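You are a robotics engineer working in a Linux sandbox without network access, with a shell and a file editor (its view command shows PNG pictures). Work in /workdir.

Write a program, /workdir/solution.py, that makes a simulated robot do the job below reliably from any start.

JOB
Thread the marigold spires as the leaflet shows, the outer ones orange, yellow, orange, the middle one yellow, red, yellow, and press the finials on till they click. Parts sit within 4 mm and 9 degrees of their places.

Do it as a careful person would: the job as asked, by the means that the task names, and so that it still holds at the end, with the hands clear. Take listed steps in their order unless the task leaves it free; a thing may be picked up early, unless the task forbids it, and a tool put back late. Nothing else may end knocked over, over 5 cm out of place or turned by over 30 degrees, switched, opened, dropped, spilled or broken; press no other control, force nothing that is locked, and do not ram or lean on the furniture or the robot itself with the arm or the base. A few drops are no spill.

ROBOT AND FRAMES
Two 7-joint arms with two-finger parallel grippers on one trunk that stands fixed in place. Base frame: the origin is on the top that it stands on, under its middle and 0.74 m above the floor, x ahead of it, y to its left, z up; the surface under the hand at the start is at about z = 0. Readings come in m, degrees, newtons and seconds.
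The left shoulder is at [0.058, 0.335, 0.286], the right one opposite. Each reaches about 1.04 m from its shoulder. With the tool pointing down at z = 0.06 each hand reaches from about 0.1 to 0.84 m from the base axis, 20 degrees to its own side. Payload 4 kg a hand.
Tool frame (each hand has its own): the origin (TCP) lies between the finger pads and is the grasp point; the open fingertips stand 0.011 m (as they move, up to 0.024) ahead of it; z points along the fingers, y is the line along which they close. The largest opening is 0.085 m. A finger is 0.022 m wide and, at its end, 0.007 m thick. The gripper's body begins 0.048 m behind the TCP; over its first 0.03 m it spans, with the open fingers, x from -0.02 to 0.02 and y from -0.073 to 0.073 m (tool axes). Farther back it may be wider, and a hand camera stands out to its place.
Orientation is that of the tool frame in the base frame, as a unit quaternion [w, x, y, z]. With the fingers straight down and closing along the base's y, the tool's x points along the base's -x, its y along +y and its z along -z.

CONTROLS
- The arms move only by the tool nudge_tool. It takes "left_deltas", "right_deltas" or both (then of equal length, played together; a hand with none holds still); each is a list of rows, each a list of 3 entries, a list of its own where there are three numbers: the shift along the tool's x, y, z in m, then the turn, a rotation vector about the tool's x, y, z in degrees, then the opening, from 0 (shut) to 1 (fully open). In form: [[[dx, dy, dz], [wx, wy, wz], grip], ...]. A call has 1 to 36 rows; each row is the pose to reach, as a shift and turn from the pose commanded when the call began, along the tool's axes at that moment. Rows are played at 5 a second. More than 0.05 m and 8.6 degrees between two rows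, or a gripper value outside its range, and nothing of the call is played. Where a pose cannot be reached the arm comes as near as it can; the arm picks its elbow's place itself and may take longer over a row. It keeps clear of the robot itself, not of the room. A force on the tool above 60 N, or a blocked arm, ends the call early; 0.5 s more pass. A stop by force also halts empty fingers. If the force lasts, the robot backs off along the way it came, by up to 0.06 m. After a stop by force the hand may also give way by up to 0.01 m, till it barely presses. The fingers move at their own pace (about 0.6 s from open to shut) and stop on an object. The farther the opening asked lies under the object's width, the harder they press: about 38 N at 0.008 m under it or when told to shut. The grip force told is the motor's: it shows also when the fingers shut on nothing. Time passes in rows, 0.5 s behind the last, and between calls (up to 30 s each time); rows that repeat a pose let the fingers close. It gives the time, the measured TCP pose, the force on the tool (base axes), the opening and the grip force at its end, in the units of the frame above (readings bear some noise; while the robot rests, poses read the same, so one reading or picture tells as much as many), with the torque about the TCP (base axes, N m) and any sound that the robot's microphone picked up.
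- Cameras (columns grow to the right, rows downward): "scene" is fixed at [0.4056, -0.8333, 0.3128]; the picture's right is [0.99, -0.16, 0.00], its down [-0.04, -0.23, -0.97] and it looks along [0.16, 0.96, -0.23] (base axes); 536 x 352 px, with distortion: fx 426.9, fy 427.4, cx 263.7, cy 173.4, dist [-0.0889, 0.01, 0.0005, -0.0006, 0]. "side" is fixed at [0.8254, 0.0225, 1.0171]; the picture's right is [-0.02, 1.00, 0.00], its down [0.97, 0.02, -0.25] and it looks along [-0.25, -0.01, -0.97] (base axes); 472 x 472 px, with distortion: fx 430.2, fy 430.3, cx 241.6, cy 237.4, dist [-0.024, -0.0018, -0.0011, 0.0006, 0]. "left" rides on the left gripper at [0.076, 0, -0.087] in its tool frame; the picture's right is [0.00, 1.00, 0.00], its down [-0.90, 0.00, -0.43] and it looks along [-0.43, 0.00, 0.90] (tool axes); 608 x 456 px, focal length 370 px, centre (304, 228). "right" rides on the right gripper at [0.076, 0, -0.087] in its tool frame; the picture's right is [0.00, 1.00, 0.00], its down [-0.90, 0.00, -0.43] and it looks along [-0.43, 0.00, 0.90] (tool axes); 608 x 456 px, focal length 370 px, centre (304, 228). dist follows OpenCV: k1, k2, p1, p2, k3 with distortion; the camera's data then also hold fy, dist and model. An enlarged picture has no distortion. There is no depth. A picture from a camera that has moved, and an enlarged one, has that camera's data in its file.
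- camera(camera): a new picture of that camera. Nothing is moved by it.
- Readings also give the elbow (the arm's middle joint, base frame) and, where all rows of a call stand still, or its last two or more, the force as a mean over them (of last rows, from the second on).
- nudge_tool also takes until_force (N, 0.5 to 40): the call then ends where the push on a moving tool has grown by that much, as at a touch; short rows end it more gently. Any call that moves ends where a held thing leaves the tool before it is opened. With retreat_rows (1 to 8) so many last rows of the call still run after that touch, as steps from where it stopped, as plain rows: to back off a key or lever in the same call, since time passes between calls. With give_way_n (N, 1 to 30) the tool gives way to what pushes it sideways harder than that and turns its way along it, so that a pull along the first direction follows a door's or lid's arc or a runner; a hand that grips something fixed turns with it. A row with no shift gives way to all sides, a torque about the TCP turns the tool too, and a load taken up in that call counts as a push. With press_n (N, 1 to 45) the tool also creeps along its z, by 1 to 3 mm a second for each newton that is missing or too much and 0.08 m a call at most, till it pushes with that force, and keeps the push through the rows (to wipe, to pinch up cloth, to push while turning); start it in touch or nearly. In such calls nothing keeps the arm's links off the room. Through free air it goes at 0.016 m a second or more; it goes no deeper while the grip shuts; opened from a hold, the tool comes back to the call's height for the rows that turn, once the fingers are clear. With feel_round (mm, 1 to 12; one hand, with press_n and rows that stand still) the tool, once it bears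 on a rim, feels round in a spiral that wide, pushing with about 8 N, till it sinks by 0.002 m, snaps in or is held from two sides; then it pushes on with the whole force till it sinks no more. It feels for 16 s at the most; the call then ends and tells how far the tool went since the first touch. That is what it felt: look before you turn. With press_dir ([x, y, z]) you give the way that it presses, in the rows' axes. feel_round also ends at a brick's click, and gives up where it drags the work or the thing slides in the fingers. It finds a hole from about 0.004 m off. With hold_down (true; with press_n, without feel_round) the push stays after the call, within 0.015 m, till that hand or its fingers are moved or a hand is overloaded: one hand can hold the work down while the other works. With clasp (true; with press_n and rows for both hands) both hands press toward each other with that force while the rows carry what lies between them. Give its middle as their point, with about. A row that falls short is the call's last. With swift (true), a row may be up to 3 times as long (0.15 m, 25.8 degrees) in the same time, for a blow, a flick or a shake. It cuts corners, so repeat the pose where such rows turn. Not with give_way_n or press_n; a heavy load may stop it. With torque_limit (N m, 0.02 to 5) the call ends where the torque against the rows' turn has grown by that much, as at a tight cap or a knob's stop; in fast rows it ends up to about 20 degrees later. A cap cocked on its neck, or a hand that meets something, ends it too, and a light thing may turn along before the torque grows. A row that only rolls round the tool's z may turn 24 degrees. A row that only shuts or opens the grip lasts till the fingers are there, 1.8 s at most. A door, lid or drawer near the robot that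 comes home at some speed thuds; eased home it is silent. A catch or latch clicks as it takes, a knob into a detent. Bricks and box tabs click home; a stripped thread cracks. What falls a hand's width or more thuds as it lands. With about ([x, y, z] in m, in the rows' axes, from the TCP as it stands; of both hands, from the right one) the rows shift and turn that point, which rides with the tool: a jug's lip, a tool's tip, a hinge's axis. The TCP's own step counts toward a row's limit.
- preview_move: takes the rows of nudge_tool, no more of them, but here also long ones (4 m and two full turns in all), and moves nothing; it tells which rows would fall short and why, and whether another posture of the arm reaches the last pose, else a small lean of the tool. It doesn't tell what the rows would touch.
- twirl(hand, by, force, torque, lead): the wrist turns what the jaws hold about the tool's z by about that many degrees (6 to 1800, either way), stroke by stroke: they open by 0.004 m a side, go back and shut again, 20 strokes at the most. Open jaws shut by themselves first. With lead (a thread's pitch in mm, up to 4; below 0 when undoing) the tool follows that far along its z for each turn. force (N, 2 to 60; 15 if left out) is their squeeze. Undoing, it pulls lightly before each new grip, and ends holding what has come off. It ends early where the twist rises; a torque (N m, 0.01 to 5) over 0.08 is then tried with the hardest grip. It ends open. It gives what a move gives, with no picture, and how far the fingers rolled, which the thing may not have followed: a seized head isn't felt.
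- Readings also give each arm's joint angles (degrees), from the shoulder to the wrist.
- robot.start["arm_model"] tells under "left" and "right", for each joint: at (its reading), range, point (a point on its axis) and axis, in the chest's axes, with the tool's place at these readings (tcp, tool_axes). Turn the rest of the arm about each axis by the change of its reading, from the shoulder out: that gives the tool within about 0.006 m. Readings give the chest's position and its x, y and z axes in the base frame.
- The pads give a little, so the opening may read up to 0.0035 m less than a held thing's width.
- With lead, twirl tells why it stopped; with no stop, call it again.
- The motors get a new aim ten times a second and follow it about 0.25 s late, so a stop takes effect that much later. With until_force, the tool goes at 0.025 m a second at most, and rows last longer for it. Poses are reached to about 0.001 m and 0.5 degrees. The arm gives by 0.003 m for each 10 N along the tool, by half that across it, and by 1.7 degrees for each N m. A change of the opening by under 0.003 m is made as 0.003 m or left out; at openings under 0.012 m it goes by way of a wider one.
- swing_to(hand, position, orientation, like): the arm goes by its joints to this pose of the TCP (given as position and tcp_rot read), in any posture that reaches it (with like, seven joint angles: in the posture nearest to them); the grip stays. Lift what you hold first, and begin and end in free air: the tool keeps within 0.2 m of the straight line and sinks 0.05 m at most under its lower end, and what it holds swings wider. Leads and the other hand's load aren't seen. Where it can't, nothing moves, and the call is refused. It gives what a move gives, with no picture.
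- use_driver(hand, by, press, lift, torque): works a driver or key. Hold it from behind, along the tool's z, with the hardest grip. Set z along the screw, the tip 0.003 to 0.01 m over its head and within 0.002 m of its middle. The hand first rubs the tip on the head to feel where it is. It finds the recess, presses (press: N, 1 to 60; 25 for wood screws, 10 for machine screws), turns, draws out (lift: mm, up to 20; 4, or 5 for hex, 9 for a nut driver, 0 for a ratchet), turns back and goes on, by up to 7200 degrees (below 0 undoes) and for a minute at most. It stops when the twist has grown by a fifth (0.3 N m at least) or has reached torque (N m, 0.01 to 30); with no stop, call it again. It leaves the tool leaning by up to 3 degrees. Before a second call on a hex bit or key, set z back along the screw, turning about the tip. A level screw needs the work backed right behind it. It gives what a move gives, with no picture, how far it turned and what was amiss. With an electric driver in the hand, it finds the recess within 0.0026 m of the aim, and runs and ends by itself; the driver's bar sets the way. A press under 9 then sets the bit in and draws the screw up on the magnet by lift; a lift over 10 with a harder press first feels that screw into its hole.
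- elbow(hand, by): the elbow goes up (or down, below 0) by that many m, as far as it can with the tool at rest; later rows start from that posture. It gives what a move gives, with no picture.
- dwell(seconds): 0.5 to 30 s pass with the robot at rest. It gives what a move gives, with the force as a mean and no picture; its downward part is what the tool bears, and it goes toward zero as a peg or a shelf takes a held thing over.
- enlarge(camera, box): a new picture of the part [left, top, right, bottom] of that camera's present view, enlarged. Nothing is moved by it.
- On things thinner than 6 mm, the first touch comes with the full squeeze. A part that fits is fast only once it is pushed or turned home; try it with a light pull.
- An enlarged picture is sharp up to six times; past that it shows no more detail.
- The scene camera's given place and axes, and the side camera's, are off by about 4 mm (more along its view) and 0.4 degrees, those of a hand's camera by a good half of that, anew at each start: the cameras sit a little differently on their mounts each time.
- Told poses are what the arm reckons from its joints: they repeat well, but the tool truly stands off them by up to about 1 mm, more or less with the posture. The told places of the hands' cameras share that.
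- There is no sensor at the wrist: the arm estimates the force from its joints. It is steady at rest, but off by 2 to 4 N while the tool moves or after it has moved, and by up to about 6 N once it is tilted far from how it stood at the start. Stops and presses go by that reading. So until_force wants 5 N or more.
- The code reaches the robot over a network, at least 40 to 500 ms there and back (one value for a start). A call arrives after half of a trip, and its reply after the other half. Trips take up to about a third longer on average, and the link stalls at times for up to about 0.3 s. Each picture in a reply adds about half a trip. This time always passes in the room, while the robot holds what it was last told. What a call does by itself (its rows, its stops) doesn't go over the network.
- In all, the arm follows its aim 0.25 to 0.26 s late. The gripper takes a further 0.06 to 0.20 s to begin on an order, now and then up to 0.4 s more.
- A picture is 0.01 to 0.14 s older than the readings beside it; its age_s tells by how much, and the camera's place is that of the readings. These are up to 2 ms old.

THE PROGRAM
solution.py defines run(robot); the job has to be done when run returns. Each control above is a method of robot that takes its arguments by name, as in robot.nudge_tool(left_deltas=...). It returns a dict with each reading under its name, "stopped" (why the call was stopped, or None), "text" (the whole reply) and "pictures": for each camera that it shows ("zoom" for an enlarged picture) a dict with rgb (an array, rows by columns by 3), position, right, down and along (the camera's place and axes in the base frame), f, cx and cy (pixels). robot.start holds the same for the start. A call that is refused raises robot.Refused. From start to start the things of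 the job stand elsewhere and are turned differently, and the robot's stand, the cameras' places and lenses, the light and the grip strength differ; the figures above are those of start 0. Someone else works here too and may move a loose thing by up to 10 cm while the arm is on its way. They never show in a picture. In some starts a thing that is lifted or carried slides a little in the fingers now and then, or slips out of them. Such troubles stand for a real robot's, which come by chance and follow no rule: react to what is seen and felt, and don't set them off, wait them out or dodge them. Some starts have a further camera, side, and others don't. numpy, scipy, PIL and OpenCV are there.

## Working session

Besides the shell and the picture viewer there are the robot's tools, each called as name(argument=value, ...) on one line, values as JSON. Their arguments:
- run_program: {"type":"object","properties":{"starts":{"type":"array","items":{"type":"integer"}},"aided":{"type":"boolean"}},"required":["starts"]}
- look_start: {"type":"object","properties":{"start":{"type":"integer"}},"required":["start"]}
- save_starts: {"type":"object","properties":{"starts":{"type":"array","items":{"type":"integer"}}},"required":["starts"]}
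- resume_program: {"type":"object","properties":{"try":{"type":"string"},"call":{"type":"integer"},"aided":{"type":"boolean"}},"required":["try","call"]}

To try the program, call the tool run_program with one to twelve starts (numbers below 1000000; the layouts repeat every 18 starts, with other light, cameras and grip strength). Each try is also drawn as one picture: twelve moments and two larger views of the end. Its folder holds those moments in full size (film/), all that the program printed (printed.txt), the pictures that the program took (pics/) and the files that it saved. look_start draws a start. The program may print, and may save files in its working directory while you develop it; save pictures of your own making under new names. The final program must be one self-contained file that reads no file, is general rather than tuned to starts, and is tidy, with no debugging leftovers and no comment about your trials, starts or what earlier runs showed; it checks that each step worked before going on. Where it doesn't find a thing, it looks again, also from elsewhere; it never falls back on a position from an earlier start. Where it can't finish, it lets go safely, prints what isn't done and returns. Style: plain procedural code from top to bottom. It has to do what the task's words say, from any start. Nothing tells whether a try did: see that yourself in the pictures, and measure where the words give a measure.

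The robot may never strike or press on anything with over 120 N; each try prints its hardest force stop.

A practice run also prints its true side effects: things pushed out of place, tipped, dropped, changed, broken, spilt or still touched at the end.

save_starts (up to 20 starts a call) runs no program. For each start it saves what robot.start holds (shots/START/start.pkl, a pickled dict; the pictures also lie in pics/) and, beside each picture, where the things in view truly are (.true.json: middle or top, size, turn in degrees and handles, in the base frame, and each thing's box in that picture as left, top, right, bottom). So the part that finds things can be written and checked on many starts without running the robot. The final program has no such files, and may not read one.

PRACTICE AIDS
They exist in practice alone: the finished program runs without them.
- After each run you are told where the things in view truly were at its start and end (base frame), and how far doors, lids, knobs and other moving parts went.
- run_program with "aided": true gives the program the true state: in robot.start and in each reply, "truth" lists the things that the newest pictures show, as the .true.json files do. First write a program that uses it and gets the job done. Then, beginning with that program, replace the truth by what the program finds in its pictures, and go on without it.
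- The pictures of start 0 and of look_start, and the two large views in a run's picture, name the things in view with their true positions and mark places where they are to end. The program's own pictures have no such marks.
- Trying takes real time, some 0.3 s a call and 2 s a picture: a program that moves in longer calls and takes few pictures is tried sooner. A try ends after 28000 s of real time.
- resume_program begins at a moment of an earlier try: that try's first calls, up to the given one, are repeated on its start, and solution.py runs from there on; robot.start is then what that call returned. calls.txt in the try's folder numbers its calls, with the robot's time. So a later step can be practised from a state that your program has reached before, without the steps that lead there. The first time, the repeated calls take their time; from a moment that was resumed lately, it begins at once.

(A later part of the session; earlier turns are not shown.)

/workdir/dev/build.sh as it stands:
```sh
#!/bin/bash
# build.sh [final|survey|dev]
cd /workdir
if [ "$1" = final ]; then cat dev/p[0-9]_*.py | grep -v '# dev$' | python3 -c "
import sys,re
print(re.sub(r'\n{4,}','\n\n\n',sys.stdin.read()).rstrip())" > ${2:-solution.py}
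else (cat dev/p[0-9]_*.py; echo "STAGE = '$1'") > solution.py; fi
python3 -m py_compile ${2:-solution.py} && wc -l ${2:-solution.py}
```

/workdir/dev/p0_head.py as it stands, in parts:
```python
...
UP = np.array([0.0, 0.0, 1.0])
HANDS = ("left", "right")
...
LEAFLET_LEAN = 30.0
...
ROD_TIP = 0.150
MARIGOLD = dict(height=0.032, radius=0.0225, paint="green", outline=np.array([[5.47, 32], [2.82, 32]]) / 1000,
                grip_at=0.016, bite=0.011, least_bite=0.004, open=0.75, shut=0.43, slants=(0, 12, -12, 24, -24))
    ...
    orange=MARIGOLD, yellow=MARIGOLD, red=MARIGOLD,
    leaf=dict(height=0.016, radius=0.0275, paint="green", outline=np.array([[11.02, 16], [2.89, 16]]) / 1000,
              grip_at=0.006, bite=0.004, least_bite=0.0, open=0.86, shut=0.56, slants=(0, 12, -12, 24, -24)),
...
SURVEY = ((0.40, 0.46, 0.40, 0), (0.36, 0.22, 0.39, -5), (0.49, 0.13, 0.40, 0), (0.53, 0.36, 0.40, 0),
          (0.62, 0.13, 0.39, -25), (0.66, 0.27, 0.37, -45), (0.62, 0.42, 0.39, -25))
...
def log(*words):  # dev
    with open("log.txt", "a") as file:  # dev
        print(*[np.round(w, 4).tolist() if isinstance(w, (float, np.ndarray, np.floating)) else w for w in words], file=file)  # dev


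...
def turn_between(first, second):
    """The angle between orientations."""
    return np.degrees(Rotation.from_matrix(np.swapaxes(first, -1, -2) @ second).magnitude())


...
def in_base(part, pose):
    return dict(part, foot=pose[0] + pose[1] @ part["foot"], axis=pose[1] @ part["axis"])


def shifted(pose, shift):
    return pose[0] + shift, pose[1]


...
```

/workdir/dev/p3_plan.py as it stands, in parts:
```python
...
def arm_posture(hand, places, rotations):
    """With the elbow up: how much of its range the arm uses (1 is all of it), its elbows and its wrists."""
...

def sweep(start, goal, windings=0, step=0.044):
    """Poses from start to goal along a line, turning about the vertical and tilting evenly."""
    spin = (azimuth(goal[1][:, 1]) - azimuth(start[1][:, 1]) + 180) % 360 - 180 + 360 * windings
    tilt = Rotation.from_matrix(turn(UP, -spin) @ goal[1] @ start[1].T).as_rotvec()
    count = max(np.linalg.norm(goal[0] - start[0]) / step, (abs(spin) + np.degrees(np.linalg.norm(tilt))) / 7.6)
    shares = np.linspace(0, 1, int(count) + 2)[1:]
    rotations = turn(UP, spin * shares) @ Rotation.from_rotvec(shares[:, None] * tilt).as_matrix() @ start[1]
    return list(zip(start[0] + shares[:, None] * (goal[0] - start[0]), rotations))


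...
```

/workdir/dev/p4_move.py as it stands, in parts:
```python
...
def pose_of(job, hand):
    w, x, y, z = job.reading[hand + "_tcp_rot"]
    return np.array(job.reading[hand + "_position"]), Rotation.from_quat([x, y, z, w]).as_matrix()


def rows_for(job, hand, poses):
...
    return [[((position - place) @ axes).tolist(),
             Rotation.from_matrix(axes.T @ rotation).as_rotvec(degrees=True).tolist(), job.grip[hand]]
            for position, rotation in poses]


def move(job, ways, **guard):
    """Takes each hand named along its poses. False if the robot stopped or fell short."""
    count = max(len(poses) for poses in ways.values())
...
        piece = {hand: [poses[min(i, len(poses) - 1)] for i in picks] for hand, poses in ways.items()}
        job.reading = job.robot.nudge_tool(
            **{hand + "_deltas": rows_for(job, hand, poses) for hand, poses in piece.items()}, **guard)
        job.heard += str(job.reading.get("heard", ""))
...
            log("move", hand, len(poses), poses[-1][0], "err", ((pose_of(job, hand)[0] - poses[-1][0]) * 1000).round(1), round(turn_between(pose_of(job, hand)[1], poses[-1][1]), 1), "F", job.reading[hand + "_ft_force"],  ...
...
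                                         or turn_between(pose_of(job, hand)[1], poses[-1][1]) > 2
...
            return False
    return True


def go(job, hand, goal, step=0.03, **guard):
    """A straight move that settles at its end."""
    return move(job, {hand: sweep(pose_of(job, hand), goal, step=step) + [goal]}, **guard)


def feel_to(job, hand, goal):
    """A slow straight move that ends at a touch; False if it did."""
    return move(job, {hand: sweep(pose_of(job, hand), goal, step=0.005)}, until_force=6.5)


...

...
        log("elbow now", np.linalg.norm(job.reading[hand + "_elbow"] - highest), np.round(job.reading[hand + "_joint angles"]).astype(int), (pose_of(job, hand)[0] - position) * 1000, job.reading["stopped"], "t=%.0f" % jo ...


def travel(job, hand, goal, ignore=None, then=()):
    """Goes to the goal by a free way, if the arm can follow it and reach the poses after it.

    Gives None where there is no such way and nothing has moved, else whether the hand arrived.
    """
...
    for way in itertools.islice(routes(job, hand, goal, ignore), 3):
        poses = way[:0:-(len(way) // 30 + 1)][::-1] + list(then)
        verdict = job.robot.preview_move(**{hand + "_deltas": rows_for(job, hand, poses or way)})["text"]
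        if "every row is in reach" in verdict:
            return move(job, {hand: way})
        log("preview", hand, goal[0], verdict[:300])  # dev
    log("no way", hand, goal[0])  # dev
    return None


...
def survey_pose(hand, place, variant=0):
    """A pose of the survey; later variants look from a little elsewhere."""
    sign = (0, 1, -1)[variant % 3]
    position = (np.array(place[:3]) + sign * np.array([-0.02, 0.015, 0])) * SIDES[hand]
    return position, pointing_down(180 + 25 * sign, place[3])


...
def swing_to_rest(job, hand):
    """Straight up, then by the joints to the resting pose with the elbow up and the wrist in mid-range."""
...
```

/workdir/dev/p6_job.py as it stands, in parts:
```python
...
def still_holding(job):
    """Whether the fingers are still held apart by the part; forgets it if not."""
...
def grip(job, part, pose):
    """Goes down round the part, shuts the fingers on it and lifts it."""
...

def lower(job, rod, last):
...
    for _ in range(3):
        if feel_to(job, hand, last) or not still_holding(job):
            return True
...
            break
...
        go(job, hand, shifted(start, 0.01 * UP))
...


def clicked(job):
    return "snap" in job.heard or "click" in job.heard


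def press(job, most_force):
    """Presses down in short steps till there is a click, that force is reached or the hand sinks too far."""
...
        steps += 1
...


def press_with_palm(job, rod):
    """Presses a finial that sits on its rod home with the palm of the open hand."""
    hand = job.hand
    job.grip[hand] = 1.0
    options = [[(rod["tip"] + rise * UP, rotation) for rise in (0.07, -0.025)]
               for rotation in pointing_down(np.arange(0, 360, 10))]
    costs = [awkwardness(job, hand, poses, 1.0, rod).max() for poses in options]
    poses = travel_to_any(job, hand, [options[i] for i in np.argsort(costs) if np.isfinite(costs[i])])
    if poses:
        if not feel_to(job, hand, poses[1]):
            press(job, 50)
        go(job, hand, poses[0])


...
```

View /workdir/dev/m2.png

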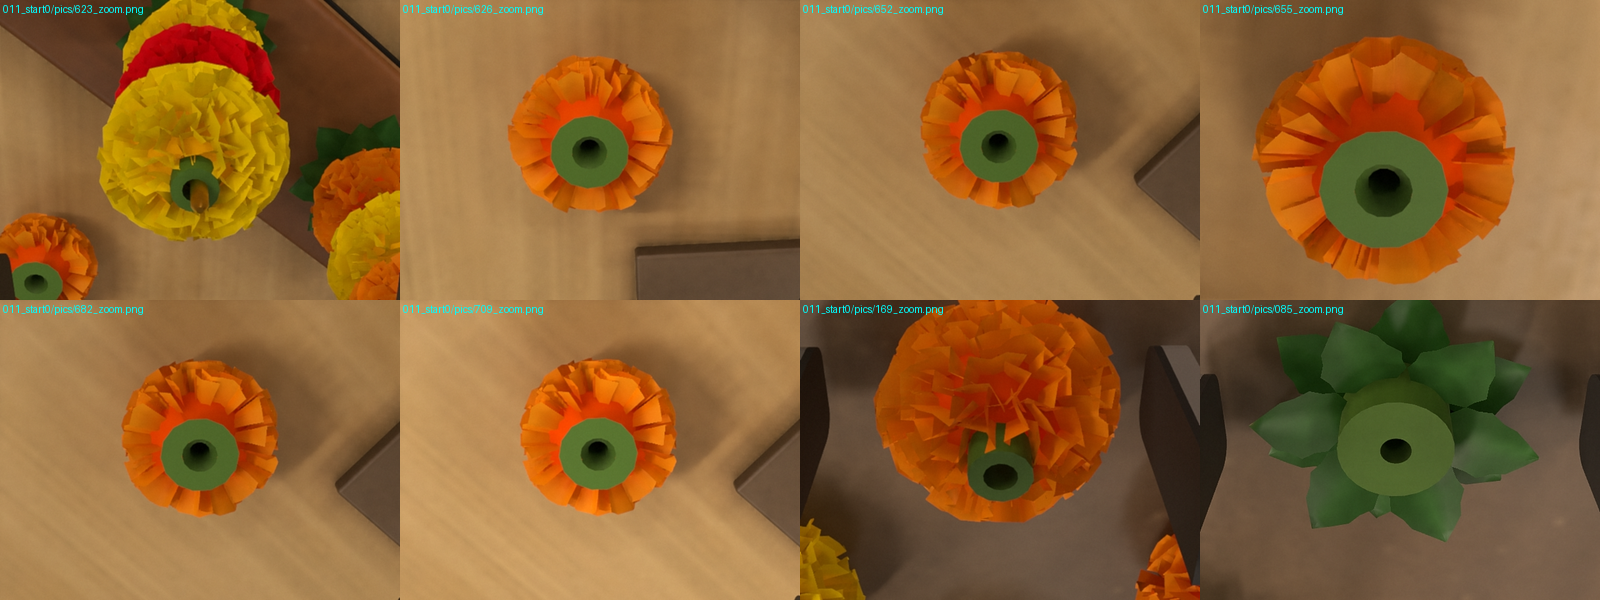

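```bash
cd /workdir
python3 - <<'EOF'
import re
def sub(f,a,b,n=1):
    s=open(f).read();assert a in s,(f,a);open(f,'w').write(s.replace(a,b))
sub('dev/p0_head.py','[[5.75, 32], [2.97, 32]]','[[5.47, 32], [2.82, 32]]')
sub('dev/p0_head.py','[[11, 16], [2.94, 16]]','[[11.02, 16], [2.89, 16]]')
sub('dev/p0_head.py','ROD_PITCH = 0.08\n','ROD_PITCH = 0.085\n')
sub('dev/p3_plan.py','step=0.047','step=0.044')
sub('dev/p3_plan.py','/ 8.3)','/ 7.6)')
s=open('dev/p4_move.py').read()
a=s.index('def rows_for');b=s.index('def go(')
s=s[:a]+'''def rows_for(job, hand, poses):
    place, axes = pose_of(job, hand)
    return [[((position - place) @ axes).tolist(),
             Rotation.from_matrix(axes.T @ rotation).as_rotvec(degrees=True).tolist(), job.grip[hand]]
            for position, rotation in poses]


def move(job, ways, **guard):
    """Takes each hand named along its poses. False if the robot stopped or fell short."""
    count = max(len(poses) for poses in ways.values())
    for first in range(0, count, 22):
        picks = range(first, min(first + 22, count))
        piece = {hand: [poses[min(i, len(poses) - 1)] for i in picks] for hand, poses in ways.items()}
        job.reading = job.robot.nudge_tool(
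            **{hand + "_deltas": rows_for(job, hand, poses) for hand, poses in piece.items()}, **guard)
        job.heard += str(job.reading.get("heard", ""))
        for hand, poses in piece.items():  # dev
            log("move", hand, len(poses), poses[-1][0], "err", ((pose_of(job, hand)[0] - poses[-1][0]) * 1000).round(1), round(turn_between(pose_of(job, hand)[1], poses[-1][1]), 1), "F", job.reading[hand + "_ft_force"], job.reading[hand + "_opening"], job.reading[hand + "_finger_force"], np.round(job.reading[hand + "_joint angles"]).astype(int), [line[:110] for line in job.reading["text"].split("\\n") if not line.startswith(("left_", "right_", "chest", "time")) and "joints allow" not in line] or "", "t=%.0f" % job.reading["time"])  # dev
        if job.reading["stopped"] or any(np.linalg.norm(pose_of(job, hand)[0] - poses[-1][0]) > 0.005
                                         or turn_between(pose_of(job, hand)[1], poses[-1][1]) > 1.0 + 1.0
                                         for hand, poses in piece.items()):
            return False
    return True


'''.replace('1.0 + 1.0','2')+s[b:]
s=s.replace('''    job.aim[hand] = measured_pose(job, hand)
''','')
s=s.replace('''def travel(job''','''def raise_elbow(job, hand):
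    """Brings the elbow back up where it has drifted sideways."""
    position, rotation = pose_of(job, hand)
    highest = arm_posture(hand, position[None], rotation[None])[1][0]
    if np.linalg.norm(job.reading[hand + "_elbow"] - highest) > 0.05:
        log("elbow off", np.linalg.norm(job.reading[hand + "_elbow"] - highest))  # dev
        job.reading = job.robot.elbow(hand=hand, by=0.3)
        log("elbow now", np.linalg.norm(job.reading[hand + "_elbow"] - highest), np.round(job.reading[hand + "_joint angles"]).astype(int), (pose_of(job, hand)[0] - position) * 1000, job.reading["stopped"], "t=%.0f" % job.reading["time"])  # dev


def travel(job''')
s=s.replace('''    for way in itertools.islice(routes''','''    raise_elbow(job, hand)
    for way in itertools.islice(routes''')
s=s.replace('''        if np.linalg.norm(job.aim[hand][0] - goal[0]) < 0.005 or travel(job, hand, goal):
            return
''','''        if np.linalg.norm(job.aim[hand][0] - goal[0]) < 0.005 or travel(job, hand, goal):
            break
''')
open('dev/p4_move.py','w').write(s)
s=open('dev/p6_job.py').read()
a=s.index('def lower(');b=s.index('def clicked')
s=s[:a]+'''def lower(job, rod, last):
    """Lowers the held part over the rod; False, and back above it, unless the tip has gone into the bore."""
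    hand, start = job.hand, pose_of(job, job.hand)
    least_depth = 0.0035 if job.held["kind"] == "finial" else 0.012
    for _ in range(3):
        if feel_to(job, hand, last) or not still_holding(job):
            return True
        depth = rod["tip"][2] - in_base(job.held, pose_of(job, hand))["foot"][2]
        log("stopped at depth", depth * 1000)  # dev
        if job.held["kind"] == "finial" or depth < 0.003:
            break
    if depth < least_depth:
        go(job, hand, shifted(start, 0.01 * UP))
    return depth >= least_depth


'''+s[b:]
a=s.index('def press(');b=s.index('def press_with_palm')
s=s[:a]+'''def press(job, most_force):
    """Presses down in short steps till there is a click, that force is reached or the hand sinks too far."""
    hand, step, steps = job.hand, 0.002, 0
    height, force = pose_of(job, hand)[0][2], job.reading[hand + "_ft_force"][2]
    while (not clicked(job) and job.reading[hand + "_ft_force"][2] - force < most_force
           and pose_of(job, hand)[0][2] > height - 0.008 and steps < 20):
        move(job, {hand: [shifted(pose_of(job, hand), -step * UP)] * 2})
        steps += 1
    strain = steps * step - (height - pose_of(job, hand)[0][2])
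    go(job, hand, shifted(pose_of(job, hand), max(strain, 0) * UP))


'''+s[b:]
s=s.replace('''    job.aim = {hand: measured_pose(job, hand) for hand in HANDS}
''','')
open('dev/p6_job.py','w').write(s)
for f in ('p3_plan','p4_move','p5_look','p6_job'):
    s=open(f'dev/{f}.py').read()
    s=re.sub(r'job\.aim\[([a-z.]+)\]',r'pose_of(job, \1)',s).replace('measured_pose','pose_of')
    open(f'dev/{f}.py','w').write(s)
EOF
grep -n 'job.aim' dev/p*.py; grep -E '^survey' runs/011_start0/log.txt | grep -o "('finial', \[0.4[45][^)]*)" | tr '\n' ' '; dev/build.sh dev
```

```text
('finial', [0.445, -0.158], 0.79) ('finial', [0.445, -0.173], 0.76) ('finial', [0.447, -0.173], 0.78) ('finial', [0.445, -0.173], 0.77) ('finial', [0.447, -0.173], 0.77) ('finial', [0.447, -0.173], 0.78) ('finial', [0.445, -0.173], 0.78) ('finial', [0.447, -0.173], 0.77) ('finial', [0.447, -0.173], 0.78) ('finial', [0.445, -0.173], 0.77) ('finial', [0.445, -0.173], 0.77) ('finial', [0.447, -0.173], 0.78) ('finial', [0.445, -0.173], 0.77) ('finial', [0.445, -0.173], 0.77) 1281 solution.py
```

```bash
cd /workdir; grep -n -A8 '^def rest' dev/p4_move.py; dev/build.sh dev
```

```text
90:def rest(job, hand):
91-    """Takes the hand up and aside."""
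92-    goal = survey_pose(hand, SURVEY[0])
93-    for _ in range(3):
94-        if np.linalg.norm(pose_of(job, hand)[0] - goal[0]) < 0.005 or travel(job, hand, goal):
95-            break
96-        move(job, {hand: sweep(pose_of(job, hand), backed_off(pose_of(job, hand), 0.04))})
97-    swing_to_rest(job, hand)
98-
1281 solution.py
```

run_program(starts=[0], aided=true)

```text
start 0: the program ran to its end; ended at 543 s after 478 calls; force stops 0; side effects: none; picture: runs/012_start0/film.png
truly, at the start (base frame, m): teak plinth middle [0.487, 0.048, 0.075], turned 97.0 degrees; leaf ring middle [0.309, -0.185, 0.016], turned 81.0 degrees; leaf ring middle [0.478, -0.229, 0.016], turned -139.0 degrees; leaf ring middle [0.271, -0.092, 0.014], turned -61.0 degrees; orange silk marigold middle [0.725, 0.098, 0.024], turned 128.0 degrees; yellow silk marigold middle [0.851, 0.197, 0.024], turned 168.0 degrees; orange silk marigold middle [0.788, 0.147, 0.024], turned -152.0 degrees; yellow silk marigold middle [0.801, 0.26, 0.024], turned -112.0 degrees; red silk marigold middle [0.752, 0.323, 0.024], turned -72.0 degrees; yellow silk marigold middle [0.626, 0.224, 0.024], turned -32.0 degrees; orange silk marigold middle [0.676, 0.161, 0.024], turned 8.0 degrees; yellow silk marigold middle [0.689, 0.273, 0.024], turned 48.0 degrees; orange silk marigold middle [0.738, 0.21, 0.024], turned 88.0 degrees; brass finial middle [0.314, -0.289, 0.018], turned -161.0 degrees; brass finial middle [0.409, -0.254, 0.018], turned 133.0 degrees; brass finial middle [0.452, -0.156, 0.018], turned -109.0 degrees
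truly, at the end (base frame, m): teak plinth middle [0.487, 0.048, 0.075], turned 97.0 degrees; leaf ring middle [0.488, 0.048, 0.036], turned 83.0 degrees; leaf ring middle [0.497, -0.036, 0.036], turned -152.0 degrees; leaf ring middle [0.478, 0.132, 0.036], turned 8.0 degrees; orange silk marigold middle [0.497, -0.037, 0.124], turned 135.0 degrees; yellow silk marigold middle [0.487, 0.049, 0.124], turned -146.0 degrees; orange silk marigold middle [0.477, 0.133, 0.124], turned -101.0 degrees; yellow silk marigold middle [0.478, 0.132, 0.092], turned -133.0 degrees; red silk marigold middle [0.488, 0.049, 0.092], turned -90.0 degrees; yellow silk marigold middle [0.488, 0.049, 0.06], turned -46.0 degrees; orange silk marigold middle [0.478, 0.133, 0.06], turned 12.0 degrees; yellow silk marigold middle [0.497, -0.037, 0.092], turned 30.0 degrees; orange silk marigold middle [0.497, -0.036, 0.06], turned 60.0 degrees; brass finial middle [0.496, -0.036, 0.162], turned 171.0 degrees; brass finial middle [0.477, 0.133, 0.162], turned -153.0 degrees; brass finial middle [0.487, 0.048, 0.162], turned -177.0 degrees
end t=543 surveys 1 troubles 0
```

```bash
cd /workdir
cat > dev/rep.py <<'EOF'
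import sys,glob,re,numpy as np,collections
for d in sorted(glob.glob(f'/workdir/runs/{sys.argv[1]}_*'),key=lambda d:int(d.split('start')[1])):
    L=open(d+'/log.txt').read().split('\n');C=collections.Counter();E=collections.defaultdict(list);ag=collections.defaultdict(list);k=None
    for i,l in enumerate(L):
        for key in ('===','LOST','preview','no way','survey','lay down','elbow off','stopped at depth','rod '):
            if l.startswith(key): C[key.strip()]+=1
        if l.startswith('grasp') and 'direct False' in l: C['indirect']+=1
        if l.startswith('move') and ('snap' in l or 'click' in l): C['snap']+=1
        if l.startswith('move') and 'thud' in l: C['thud']+=1
        m=re.match(r'measure (\w+) .* truth \(([\d.]+),',l)
        if m:
            k='mari' if m[1] in('orange','yellow','red') else m[1]
            E[k].append(float(m[2]))
        m=re.match(r'   fit .* agree ([\d.]+)',l)
        if m: ag['a'].append(float(m[1]))
    print(d.split('/')[-1],dict(C),{k:'%.1f/%.1f'%(np.median(v),max(v)) for k,v in E.items()},'agree',np.sort(ag['a'])[:3],[l.split('] [')[1] for l in L if l.startswith('calibrate')])
EOF
python3 dev/rep.py 012; n=$(grep -n '===  finial' runs/012_start0/log.txt | tail -1 | cut -d: -f1); tail -n +$n runs/012_start0/log.txt | cut -c1-210; grep elbow runs/012_start0/log.txt | head -8
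```

```text
012_start0 {'survey': 1, '===': 15, 'elbow off': 12, 'rod': 15, 'preview': 15, 'no way': 5, 'stopped at depth': 2, 'snap': 3} {'finial': '1.8/2.7', 'leaf': '1.3/2.1', 'mari': '1.3/2.9'} agree [0.54 0.63 0.65] ['-1.4466, -1.1283, 0.0173] miss 0.0644', '0.2989, -1.3161, 4.2455] miss 0.3558']
===  finial rod [0.4773, 0.1327, 0.1498] from [0.4195, -0.2382, 0.0177]
move right 14 [0.4076, -0.2554, 0.139] err [-0.5, -0.1, 1.4] 0.4 F [-0.6, 1.8, 0.0] 0.0355 0.2 [1, 21, -14, 117, 8, 43, 115]  t=496
   fit [0.4202, -0.2386, 0.0166] [-0.57, -0.8193, 0.0621] agree 0.80 painted 1.00
measure finial [0.4082, -0.2558, 0.0179] tilt 86.4 az -125 truth (2.0, [-0.8, -1.8, -0.1], 87)
move right 14 [0.3983, -0.27, 0.0836] err [0.4, -0.2, -0.7] 0.2 F [0.4, 0.1, 0.3] 0.0355 0.1 [-8, 24, -9, 133, -29, 17, 83]  t=501
   fit [0.4202, -0.238, 0.0169] [-0.5686, -0.8199, 0.0665] agree 0.91 painted 1.00
measure finial [0.4083, -0.2553, 0.0183] tilt 86.2 az -125 truth (1.5, [-0.7, -1.3, 0.3], 87)
grasp right slant 72 direct True cost 5.3935 z [0.1424, 0.2047, -0.9684] x [0.5531, 0.7949, 0.2494]
move right 2 [0.4006, -0.2663, 0.0695] err [-0.2, 0.4, 0.7] 0.2 F [0.4, -0.6, 0.9] 0.0355 0.0 [-8, 27, -10, 133, -30, 15, 83]  t=502
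move right 8 [0.4055, -0.2592, 0.0356] err [0.3, 0.1, -0.6] 0.2 F [0.9, 0.3, 1.6] 0.0355 0.1 [-10, 34, -14, 133, -31, 7, 84]  t=504
   fit [0.4202, -0.2377, 0.0174] [-0.5678, -0.8206, 0.065] agree 0.94 painted 0.94
measure finial [0.4082, -0.2549, 0.0187] tilt 86.3 az -125 truth (1.4, [-0.8, -0.9, 0.7], 87)
move right 4 [0.4058, -0.2591, 0.035] err [0.0, 0.0, 0.4] 0.0 F [1.3, 0.1, 1.6] 0.0213 37.5 [-10, 34, -14, 133, -31, 7, 84]  t=506
move right 3 [0.4058, -0.2591, 0.0754] err [-0.3, 0.0, -0.2] 0.1 F [1.6, -0.2, -1.4] 0.0213 37.8 [-5, 26, -9, 132, -29, 16, 80]  t=508
move right 22 [0.4325, -0.0388, 0.28] err [0.6, 0.4, -0.6] 0.4 F [-1.0, 0.3, -0.1] 0.0213 37.8 [48, 30, -15, 80, 36, 86, 58]  t=513
move right 18 [0.4561, 0.1539, 0.1934] err [-0.8, -0.4, -0.8] 0.3 F [3.2, 1.4, -2.1] 0.0213 38.1 [70, 47, -8, 109, 109, 68, 27]  t=517
   fit [0.4712, 0.1561, 0.1647] [0.0052, 0.0121, 0.9999] agree 0.74 painted 0.88
measure finial [0.4713, 0.1563, 0.1857] tilt 0.8 az 67 truth (1.7, [0.3, -1.7, -0.3], 1)
held [21.4591, -0.748, 24.0283] [-0.9523, 0.0075, -0.3049]
   fit [0.486, 0.1315, 0.1474] [-0.0009, 0.0028, 1.0] agree 0.75 painted 1.00
move right 3 [0.4663, 0.1054, 0.1944] err [0.2, -0.1, 0.5] 0.4 F [3.9, 1.7, -2.2] 0.0213 37.8 [67, 44, -7, 117, 113, 68, 20]  t=518
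   fit [0.4653, 0.1262, 0.1488] [-0.001, 0.0049, 1.0] agree 0.54 painted 1.00
rod [0.4772, 0.1313, 0.1481] moved [-0.083, -1.3888, -1.7292] miss 0.2026
move right 3 [0.4611, 0.1285, 0.1828] err [-0.2, -0.1, 0.1] 0.4 F [2.9, 1.3, -1.0] 0.0213 37.9 [69, 48, -8, 113, 112, 69, 21]  t=520
   fit [0.4772, 0.131, 0.1551] [-0.0049, -0.0038, 1.0] agree 0.73 painted 0.86
measure finial [0.4771, 0.1309, 0.1761] tilt 0.4 az -142 truth (2.1, [0.1, -2.1, 0.1], 0)
held [21.594, -0.9764, 24.0092] [-0.9527, 0.0057, -0.3037]
move right 1 [0.4611, 0.1287, 0.1829] err [-0.3, -0.2, -0.2] 0.3 F [2.7, 1.4, -0.9] 0.0213 37.9 [69, 48, -8, 113, 112, 69, 21]  t=521
move right 3 [0.4611, 0.1287, 0.1679] err [0.5, 0.3, 1.5] 0.3 F [2.4, -0.2, 1.7] 0.0213 37.8 [69, 49, -7, 113, 113, 69, 19]  t=522
move right 2 [0.4616, 0.129, 0.1674] err [-0.1, 0.0, 1.8] 0.2 F [2.0, -0.4, 5.3] 0.0213 37.9 [69, 49, -7, 113, 113, 69, 19]  t=523
move right 2 [0.4615, 0.129, 0.1672] err [0.1, 0.0, 1.9] 0.2 F [1.2, -1.2, 8.1] 0.0213 37.8 [69, 49, -7, 113, 113, 70, 19]  t=524
move right 2 [0.4616, 0.129, 0.1671] err [0.0, 0.0, 1.9] 0.2 F [0.2, -2.0, 11.3] 0.0213 37.4 [69, 50, -7, 113, 113, 70, 19]  t=525
move right 2 [0.4616, 0.129, 0.167] err [0.0, 0.1, 2.2] 0.3 F [-0.6, -2.6, 14.1] 0.0213 37.7 [69, 50, -7, 113, 113, 70, 18]  t=526
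move right 2 [0.4616, 0.1291, 0.1672] err [-0.4, -0.4, 1.0] 0.2 F [-2.0, -4.4, 15.9] 0.0213 37.7 [69, 50, -7, 113, 113, 70, 18] ['heard: snap'] t=527
move right 2 [0.4612, 0.1287, 0.177] err [-0.1, 0.0, -8.6] 0.8 F [1.7, -1.6, 2.9] 0.0213 37.8 [69, 49, -7, 113, 113, 70, 19]  t=528
move right 4 [0.4611, 0.1287, 0.1684] err [0.0, 0.0, 0.0] 0.1 F [3.2, 1.1, 0.1] 0.0355 0.1 [69, 49, -7, 113, 113, 70, 19]  t=530
move right 3 [0.4146, 0.1186, 0.1836] err [0.5, 0.9, -1.1] 0.2 F [3.5, 1.2, -2.1] 0.0355 0.2 [73, 47, -10, 117, 108, 73, 18]  t=531
   fit [0.4792, 0.1316, 0.1406] [0.0037, 0.0025, 1.0] agree 0.71 painted 0.93
measure finial [0.4793, 0.1317, 0.1616] tilt 0.3 az 34 truth (2.7, [2.3, -1.3, -0.4], 0)
preview right [0.4, -0.46, 0.4] right hand would fall short: row 17, 18 (row 17: joint 6, 7 at its end (1 is at the shoulder); short by 0.014 m and 133.0 degrees; another posture of the arm reaches the last pos
preview right [0.4, -0.46, 0.4] right hand would fall short: row 11, 12, 13, 14, 15, 16, 17, 18, 19 (row 11: joint 6, 7 at its end (1 is at the shoulder); short by 0.03 m and 10.0 degrees; another posture of th
preview right [0.4, -0.46, 0.4] right hand would fall short: row 16, 17, 18, 19, 20, 21 (row 16: joint 4, 5 at its end (1 is at the shoulder); short by 0.012 m and 169.0 degrees; another posture of the arm reac
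no way right [0.4, -0.46, 0.4]
move right 1 [0.3778, 0.1115, 0.1946] err [-0.6, -0.4, 0.4] 0.3 F [4.3, 1.9, -2.1] 0.0355 0.0 [77, 44, -12, 120, 103, 76, 18]  t=533
preview right [0.4, -0.46, 0.4] right hand would fall short: row 17, 18 (row 17: joint 6, 7 at its end (1 is at the shoulder); short by 0.014 m and 133.0 degrees; another posture of the arm reaches the last pos
preview right [0.4, -0.46, 0.4] right hand would fall short: row 18, 19 (row 18: joint 6, 7 at its end (1 is at the shoulder); short by 0.014 m and 133.0 degrees; another posture of the arm reaches the last pos
preview right [0.4, -0.46, 0.4] right hand would fall short: row 18, 19 (row 18: joint 6, 7 at its end (1 is at the shoulder); short by 0.013 m and 133.0 degrees; another posture of the arm reaches the last pos
no way right [0.4, -0.46, 0.4]
move right 1 [0.34, 0.103, 0.2072] err [0.9, 0.7, 0.5] 0.1 F [3.7, 1.7, -2.3] 0.0355 0.0 [81, 42, -14, 121, 98, 79, 19]  t=534
elbow off 0.0558
elbow now 0.0549 [81, 43, -14, 121, 97, 79, 19] [-0.5, -0.6, -0.7] None t=535
preview right [0.4, -0.46, 0.4] right hand would fall short: row 17, 18 (row 17: joint 6, 7 at its end (1 is at the shoulder); short by 0.014 m and 133.0 degrees; another posture of the arm reaches the last pos
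preview right [0.4, -0.46, 0.4] right hand would fall short: row 18, 19 (row 18: joint 6, 7 at its end (1 is at the shoulder); short by 0.014 m and 133.0 degrees; another posture of the arm reaches the last pos
preview right [0.4, -0.46, 0.4] right hand would fall short: row 18, 19 (row 18: joint 6, 7 at its end (1 is at the shoulder); short by 0.014 m and 133.0 degrees; another posture of the arm reaches the last pos
no way right [0.4, -0.46, 0.4]
move right 1 [0.3032, 0.0951, 0.2192] err [0.7, -0.4, 0.2] 0.1 F [4.2, 2.1, -2.0] 0.0355 0.0 [85, 41, -16, 122, 92, 82, 19]  t=536
move right 5 [0.3039, 0.0947, 0.41] err [-0.3, 0.9, 0.7] 0.5 F [3.1, 1.7, -1.7] 0.0355 0.0 [81, 17, -20, 110, 81, 81, 55]  t=538
swing right [-0.0005, -0.0007, -0.0001] [-15.2, 6.5, 7.0, 82.5, -0.8, 90.9, 22.4] None
elbow off 0.0829
elbow now 0.0395 [26, 45, -16, 57, 6, 88, -32] [-0.2, -0.1, -0.7] None t=45
elbow off 0.0789
elbow now 0.0647 [32, 38, -25, 72, 16, 74, 19] [-0.4, 0.0, -0.4] None t=50
elbow off 0.0754
elbow now 0.0261 [44, 47, -10, 52, 18, 82, 88] [-0.3, 1.0, -0.5] None t=54
elbow off 0.0714
elbow now 0.0465 [25, 36, 17, 109, -16, 38, -29] [0.3, 0.0, -0.2] None t=72
```

```bash
cd /workdir; python3 - <<'EOF'
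s=open('dev/p4_move.py').read()
a=s.index('    goal = survey_pose(hand, SURVEY[0])\n    for _');b=s.index('    swing_to_rest(job, hand)\n\n\ndef swing')
s=s[:a]+'''    travel(job, hand, survey_pose(hand, SURVEY[0]))
'''+s[b:]
open('dev/p4_move.py','w').write(s)
EOF
dev/build.sh dev
```

```text
1277 solution.py
```

run_program(starts=[1,2,3,4,14,17], aided=true)

```text
start 1: the program ran to its end; ended at 503 s after 405 calls; force stops 0; side effects: none; picture: runs/013_start1/film.png
truly, at the start (base frame, m): teak plinth middle [0.437, -0.096, 0.075], turned 70.0 degrees; leaf ring middle [0.354, -0.444, 0.015], turned -156.0 degrees; leaf ring middle [0.368, -0.284, 0.016], turned -80.0 degrees; leaf ring middle [0.578, -0.282, 0.016], turned -166.0 degrees; orange silk marigold middle [0.564, 0.121, 0.024], turned -176.0 degrees; yellow silk marigold middle [0.552, 0.28, 0.024], turned -136.0 degrees; orange silk marigold middle [0.558, 0.2, 0.024], turned -96.0 degrees; yellow silk marigold middle [0.472, 0.274, 0.024], turned -56.0 degrees; red silk marigold middle [0.379, 0.285, 0.024], turned -75.0 degrees; yellow silk marigold middle [0.405, 0.108, 0.024], turned 24.0 degrees; orange silk marigold middle [0.485, 0.114, 0.024], turned 64.0 degrees; yellow silk marigold middle [0.399, 0.188, 0.024], turned 104.0 degrees; orange silk marigold middle [0.478, 0.194, 0.024], turned 144.0 degrees; brass finial middle [0.611, -0.49, 0.012], turned 17.0 degrees; brass finial middle [0.642, -0.416, 0.01], turned 163.0 degrees; brass finial middle [0.612, -0.345, 0.011], turned -21.0 degrees
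truly, at the end (base frame, m): teak plinth middle [0.477, -0.13, 0.075], turned 65.0 degrees; leaf ring middle [0.513, -0.053, 0.036], turned 130.0 degrees; leaf ring middle [0.477, -0.13, 0.036], turned -75.0 degrees; leaf ring middle [0.442, -0.207, 0.036], turned -136.0 degrees; orange silk marigold middle [0.442, -0.207, 0.124], turned -161.0 degrees; yellow silk marigold middle [0.478, -0.129, 0.06], turned -140.0 degrees; orange silk marigold middle [0.443, -0.207, 0.06], turned -111.0 degrees; yellow silk marigold middle [0.443, -0.207, 0.092], turned -70.0 degrees; red silk marigold middle [0.477, -0.13, 0.092], turned -76.0 degrees; yellow silk marigold middle [0.477, -0.129, 0.124], turned 24.0 degrees; orange silk marigold middle [0.513, -0.051, 0.06], turned 56.0 degrees; yellow silk marigold middle [0.512, -0.053, 0.092], turned 73.0 degrees; orange silk marigold middle [0.513, -0.052, 0.124], turned 130.0 degrees; brass finial middle [0.611, -0.492, 0.011], turned 6.0 degrees; brass finial middle [0.642, -0.416, 0.01], turned 163.0 degrees; brass finial middle [0.613, -0.35, 0.011], turned -48.0 degrees
Stopped: no place to lay down a part (finial)
Not done on rod 1: finial
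Not done on rod 2: finial
Not done on rod 3: finial
end t=503 surveys 2 troubles 0

start 2: the program ran to its end; ended at 742 s after 687 calls; force stops 0; side effects: none; picture: runs/013_start2/film.png
truly, at the start (base frame, m): teak plinth middle [0.426, 0.006, 0.075], turned 145.0 degrees; leaf ring middle [0.313, -0.132, 0.016], turned 83.0 degrees; leaf ring middle [0.201, -0.115, 0.016], turned -44.0 degrees; leaf ring middle [0.309, -0.349, 0.013], turned 165.0 degrees; orange silk marigold middle [0.667, 0.104, 0.024], turned 127.0 degrees; yellow silk marigold middle [0.795, 0.2, 0.024], turned 167.0 degrees; orange silk marigold middle [0.731, 0.152, 0.024], turned -153.0 degrees; yellow silk marigold middle [0.748, 0.264, 0.024], turned -113.0 degrees; red silk marigold middle [0.704, 0.347, 0.024], turned -12.0 degrees; yellow silk marigold middle [0.572, 0.232, 0.024], turned -33.0 degrees; orange silk marigold middle [0.619, 0.168, 0.024], turned 7.0 degrees; yellow silk marigold middle [0.636, 0.28, 0.024], turned 47.0 degrees; orange silk marigold middle [0.683, 0.216, 0.024], turned 87.0 degrees; brass finial middle [0.272, -0.239, 0.018], turned -135.0 degrees; brass finial middle [0.332, -0.208, 0.019], turned 172.0 degrees; brass finial middle [0.42, -0.096, 0.01], turned -118.0 degrees
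truly, at the end (base frame, m): teak plinth middle [0.426, 0.005, 0.075], turned 145.0 degrees; leaf ring middle [0.427, 0.006, 0.036], turned 87.0 degrees; leaf ring middle [0.357, 0.053, 0.036], turned -42.0 degrees; leaf ring middle [0.496, -0.042, 0.036], turned 152.0 degrees; orange silk marigold middle [0.496, -0.043, 0.124], turned 121.0 degrees; yellow silk marigold middle [0.357, 0.053, 0.092], turned 166.0 degrees; orange silk marigold middle [0.497, -0.043, 0.06], turned -165.0 degrees; yellow silk marigold middle [0.426, 0.006, 0.124], turned -111.0 degrees; red silk marigold middle [0.426, 0.005, 0.092], turned -9.0 degrees; yellow silk marigold middle [0.426, 0.004, 0.06], turned -37.0 degrees; orange silk marigold middle [0.355, 0.054, 0.06], turned 12.0 degrees; yellow silk marigold middle [0.496, -0.043, 0.092], turned 54.0 degrees; orange silk marigold middle [0.357, 0.054, 0.124], turned 92.0 degrees; brass finial middle [0.496, -0.043, 0.162], turned -177.0 degrees; brass finial middle [0.426, 0.005, 0.162], turned -163.0 degrees; brass finial middle [0.356, 0.054, 0.162], turned -45.0 degrees
end t=742 surveys 3 troubles 2

start 3: the program ran to its end; ended at 559 s after 503 calls; force stops 0; side effects: none; picture: runs/013_start3/film.png
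truly, at the start (base frame, m): teak plinth middle [0.547, 0.11, 0.075], turned 163.0 degrees; leaf ring middle [0.209, -0.092, 0.016], turned 50.0 degrees; leaf ring middle [0.389, -0.243, 0.016], turned 124.0 degrees; leaf ring middle [0.319, 0.028, 0.014], turned 160.0 degrees; orange silk marigold middle [0.718, 0.163, 0.024], turned 125.0 degrees; yellow silk marigold middle [0.848, 0.255, 0.024], turned 165.0 degrees; orange silk marigold middle [0.783, 0.209, 0.024], turned -155.0 degrees; yellow silk marigold middle [0.802, 0.321, 0.024], turned -115.0 degrees; red silk marigold middle [0.754, 0.425, 0.024], turned 152.0 degrees; yellow silk marigold middle [0.626, 0.294, 0.024], turned -35.0 degrees; orange silk marigold middle [0.672, 0.229, 0.024], turned 5.0 degrees; yellow silk marigold middle [0.691, 0.34, 0.024], turned 45.0 degrees; orange silk marigold middle [0.737, 0.275, 0.024], turned 85.0 degrees; brass finial middle [0.237, -0.153, 0.018], turned 123.0 degrees; brass finial middle [0.352, -0.168, 0.018], turned -75.0 degrees; brass finial middle [0.436, -0.187, 0.018], turned -159.0 degrees
truly, at the end (base frame, m): teak plinth middle [0.542, 0.097, 0.075], turned 156.0 degrees; leaf ring middle [0.542, 0.097, 0.036], turned 44.0 degrees; leaf ring middle [0.619, 0.063, 0.036], turned 102.0 degrees; leaf ring middle [0.465, 0.131, 0.036], turned 142.0 degrees; orange silk marigold middle [0.62, 0.063, 0.124], turned 152.0 degrees; yellow silk marigold middle [0.541, 0.097, 0.124], turned 172.0 degrees; orange silk marigold middle [0.464, 0.131, 0.124], turned -164.0 degrees; yellow silk marigold middle [0.465, 0.132, 0.092], turned -127.0 degrees; red silk marigold middle [0.541, 0.097, 0.092], turned 161.0 degrees; yellow silk marigold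 middle [0.62, 0.062, 0.092], turned -55.0 degrees; orange silk marigold middle [0.465, 0.132, 0.06], turned 17.0 degrees; yellow silk marigold middle [0.541, 0.097, 0.06], turned 55.0 degrees; orange silk marigold middle [0.62, 0.062, 0.06], turned 81.0 degrees; brass finial middle [0.62, 0.063, 0.162], turned -175.0 degrees; brass finial middle [0.464, 0.131, 0.162], turned 57.0 degrees; brass finial middle [0.542, 0.097, 0.162], turned -135.0 degrees
end t=559 surveys 2 troubles 0

start 4: the program ran to its end; ended at 698 s after 576 calls; force stops 0; side effects: none; picture: runs/013_start4/film.png
truly, at the start (base frame, m): teak plinth middle [0.518, 0.132, 0.075], turned -157.0 degrees; leaf ring middle [0.207, -0.125, 0.016], turned -59.0 degrees; leaf ring middle [0.251, -0.046, 0.016], turned 81.0 degrees; leaf ring middle [0.34, 0.039, 0.016], turned 44.0 degrees; orange silk marigold middle [0.757, 0.17, 0.024], turned 135.0 degrees; yellow silk marigold middle [0.87, 0.283, 0.024], turned 175.0 degrees; orange silk marigold middle [0.813, 0.226, 0.024], turned -145.0 degrees; yellow silk marigold middle [0.813, 0.339, 0.024], turned -105.0 degrees; red silk marigold middle [0.78, 0.424, 0.024], turned 129.0 degrees; yellow silk marigold middle [0.643, 0.283, 0.024], turned -25.0 degrees; orange silk marigold middle [0.7, 0.226, 0.024], turned 15.0 degrees; yellow silk marigold middle [0.7, 0.339, 0.024], turned 55.0 degrees; orange silk marigold middle [0.757, 0.283, 0.024], turned 95.0 degrees; brass finial middle [0.321, -0.224, 0.019], turned -41.0 degrees; brass finial middle [0.354, -0.14, 0.019], turned -81.0 degrees; brass finial middle [0.507, -0.152, 0.01], turned -24.0 degrees
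truly, at the end (base frame, m): teak plinth middle [0.518, 0.132, 0.075], turned -157.0 degrees; leaf ring middle [0.518, 0.132, 0.036], turned -67.0 degrees; leaf ring middle [0.439, 0.099, 0.036], turned 66.0 degrees; leaf ring middle [0.596, 0.165, 0.036], turned 53.0 degrees; orange silk marigold middle [0.44, 0.099, 0.124], turned 132.0 degrees; yellow silk marigold middle [0.595, 0.165, 0.092], turned 175.0 degrees; orange silk marigold middle [0.596, 0.164, 0.124], turned 143.0 degrees; yellow silk marigold middle [0.518, 0.131, 0.124], turned -177.0 degrees; red silk marigold middle [0.518, 0.132, 0.092], turned -129.0 degrees; yellow silk marigold middle [0.439, 0.1, 0.092], turned -23.0 degrees; orange silk marigold middle [0.596, 0.164, 0.06], turned 16.0 degrees; yellow silk marigold middle [0.519, 0.132, 0.06], turned 56.0 degrees; orange silk marigold middle [0.439, 0.099, 0.06], turned 92.0 degrees; brass finial middle [0.439, 0.1, 0.162], turned -136.0 degrees; brass finial middle [0.518, 0.132, 0.162], turned 57.0 degrees; brass finial middle [0.596, 0.165, 0.162], turned 93.0 degrees
end t=698 surveys 2 troubles 0

start 14: the program ran to its end; ended at 599 s after 539 calls; force stops 0; side effects: none; picture: runs/013_start14/film.png
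truly, at the start (base frame, m): teak plinth middle [0.544, 0.149, 0.075], turned 112.0 degrees; leaf ring middle [0.95, 0.149, 0.016], turned -12.0 degrees; leaf ring middle [0.898, 0.248, 0.016], turned 137.0 degrees; leaf ring middle [0.735, 0.233, 0.016], turned 59.0 degrees; orange silk marigold middle [0.354, 0.283, 0.024], turned -97.0 degrees; yellow silk marigold middle [0.195, 0.302, 0.024], turned -57.0 degrees; orange silk marigold middle [0.274, 0.293, 0.024], turned -17.0 degrees; yellow silk marigold middle [0.185, 0.223, 0.024], turned 23.0 degrees; red silk marigold middle [0.155, 0.147, 0.024], turned -2.0 degrees; yellow silk marigold middle [0.334, 0.124, 0.024], turned 103.0 degrees; orange silk marigold middle [0.344, 0.204, 0.024], turned 143.0 degrees; yellow silk marigold middle [0.255, 0.134, 0.024], turned -177.0 degrees; orange silk marigold middle [0.265, 0.213, 0.024], turned -137.0 degrees; brass finial middle [0.945, 0.348, 0.019], turned 39.0 degrees; brass finial middle [0.826, 0.39, 0.01], turned -68.0 degrees; brass finial middle [0.767, 0.405, 0.01], turned -69.0 degrees
truly, at the end (base frame, m): teak plinth middle [0.544, 0.149, 0.075], turned 112.0 degrees; leaf ring middle [0.513, 0.228, 0.036], turned 40.0 degrees; leaf ring middle [0.544, 0.149, 0.036], turned -164.0 degrees; leaf ring middle [0.576, 0.07, 0.036], turned 55.0 degrees; orange silk marigold middle [0.575, 0.071, 0.06], turned -124.0 degrees; yellow silk marigold middle [0.195, 0.302, 0.024], turned -57.0 degrees; orange silk marigold middle [0.274, 0.293, 0.024], turned -17.0 degrees; yellow silk marigold middle [0.185, 0.223, 0.024], turned 23.0 degrees; red silk marigold middle [0.155, 0.147, 0.024], turned -2.0 degrees; yellow silk marigold middle [0.334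, 0.124, 0.024], turned 103.0 degrees; orange silk marigold middle [0.344, 0.204, 0.024], turned 143.0 degrees; yellow silk marigold middle [0.255, 0.134, 0.024], turned -177.0 degrees; orange silk marigold middle [0.265, 0.213, 0.024], turned -137.0 degrees; brass finial middle [0.944, 0.351, 0.018], turned 109.0 degrees; brass finial middle [0.826, 0.39, 0.01], turned -68.0 degrees; brass finial middle [0.767, 0.405, 0.01], turned -69.0 degrees
Stopped: no part (yellow) could be got onto its rod
Not done on rod 1: yellow, orange, finial
Not done on rod 2: yellow, red, yellow, finial
Not done on rod 3: orange, yellow, orange, finial
end t=599 surveys 11 troubles 10

start 17: the program ran to its end; ended at 686 s after 594 calls; force stops 0; side effects: none; picture: runs/013_start17/film.png
truly, at the start (base frame, m): teak plinth middle [0.502, 0.09, 0.075], turned 153.0 degrees; leaf ring middle [0.502, -0.215, 0.016], turned -37.0 degrees; leaf ring middle [0.355, -0.236, 0.016], turned 169.0 degrees; leaf ring middle [0.339, -0.052, 0.016], turned 104.0 degrees; orange silk marigold middle [0.751, 0.089, 0.024], turned 141.0 degrees; yellow silk marigold middle [0.877, 0.191, 0.024], turned 145.0 degrees; orange silk marigold middle [0.802, 0.152, 0.024], turned -139.0 degrees; yellow silk marigold middle [0.79, 0.264, 0.024], turned -99.0 degrees; red silk marigold middle [0.713, 0.305, 0.024], turned 143.0 degrees; yellow silk marigold middle [0.627, 0.19, 0.024], turned -19.0 degrees; orange silk marigold middle [0.689, 0.14, 0.024], turned 21.0 degrees; yellow silk marigold middle [0.678, 0.252, 0.024], turned 61.0 degrees; orange silk marigold middle [0.74, 0.202, 0.024], turned 101.0 degrees; brass finial middle [0.258, -0.189, 0.019], turned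 -132.0 degrees; brass finial middle [0.435, -0.296, 0.01], turned -42.0 degrees; brass finial middle [0.467, -0.171, 0.029], turned 132.0 degrees
truly, at the end (base frame, m): teak plinth middle [0.502, 0.09, 0.075], turned 153.0 degrees; leaf ring middle [0.501, 0.089, 0.036], turned 0.0 degrees; leaf ring middle [0.577, 0.05, 0.036], turned -159.0 degrees; leaf ring middle [0.425, 0.128, 0.036], turned 92.0 degrees; orange silk marigold middle [0.426, 0.13, 0.06], turned 116.0 degrees; yellow silk marigold middle [0.426, 0.128, 0.092], turned 120.0 degrees; orange silk marigold middle [0.426, 0.129, 0.124], turned -133.0 degrees; yellow silk marigold middle [0.502, 0.089, 0.124], turned -132.0 degrees; red silk marigold middle [0.503, 0.09, 0.092], turned 145.0 degrees; yellow silk marigold middle [0.578, 0.051, 0.092], turned -17.0 degrees; orange silk marigold middle [0.577, 0.051, 0.124], turned 27.0 degrees; yellow silk marigold middle [0.502, 0.089, 0.06], turned 61.0 degrees; orange silk marigold middle [0.576, 0.051, 0.06], turned 88.0 degrees; brass finial middle [0.577, 0.051, 0.162], turned -147.0 degrees; brass finial middle [0.502, 0.09, 0.162], turned -123.0 degrees; brass finial middle [0.426, 0.129, 0.162], turned 127.0 degrees
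end t=686 surveys 2 troubles 1
```

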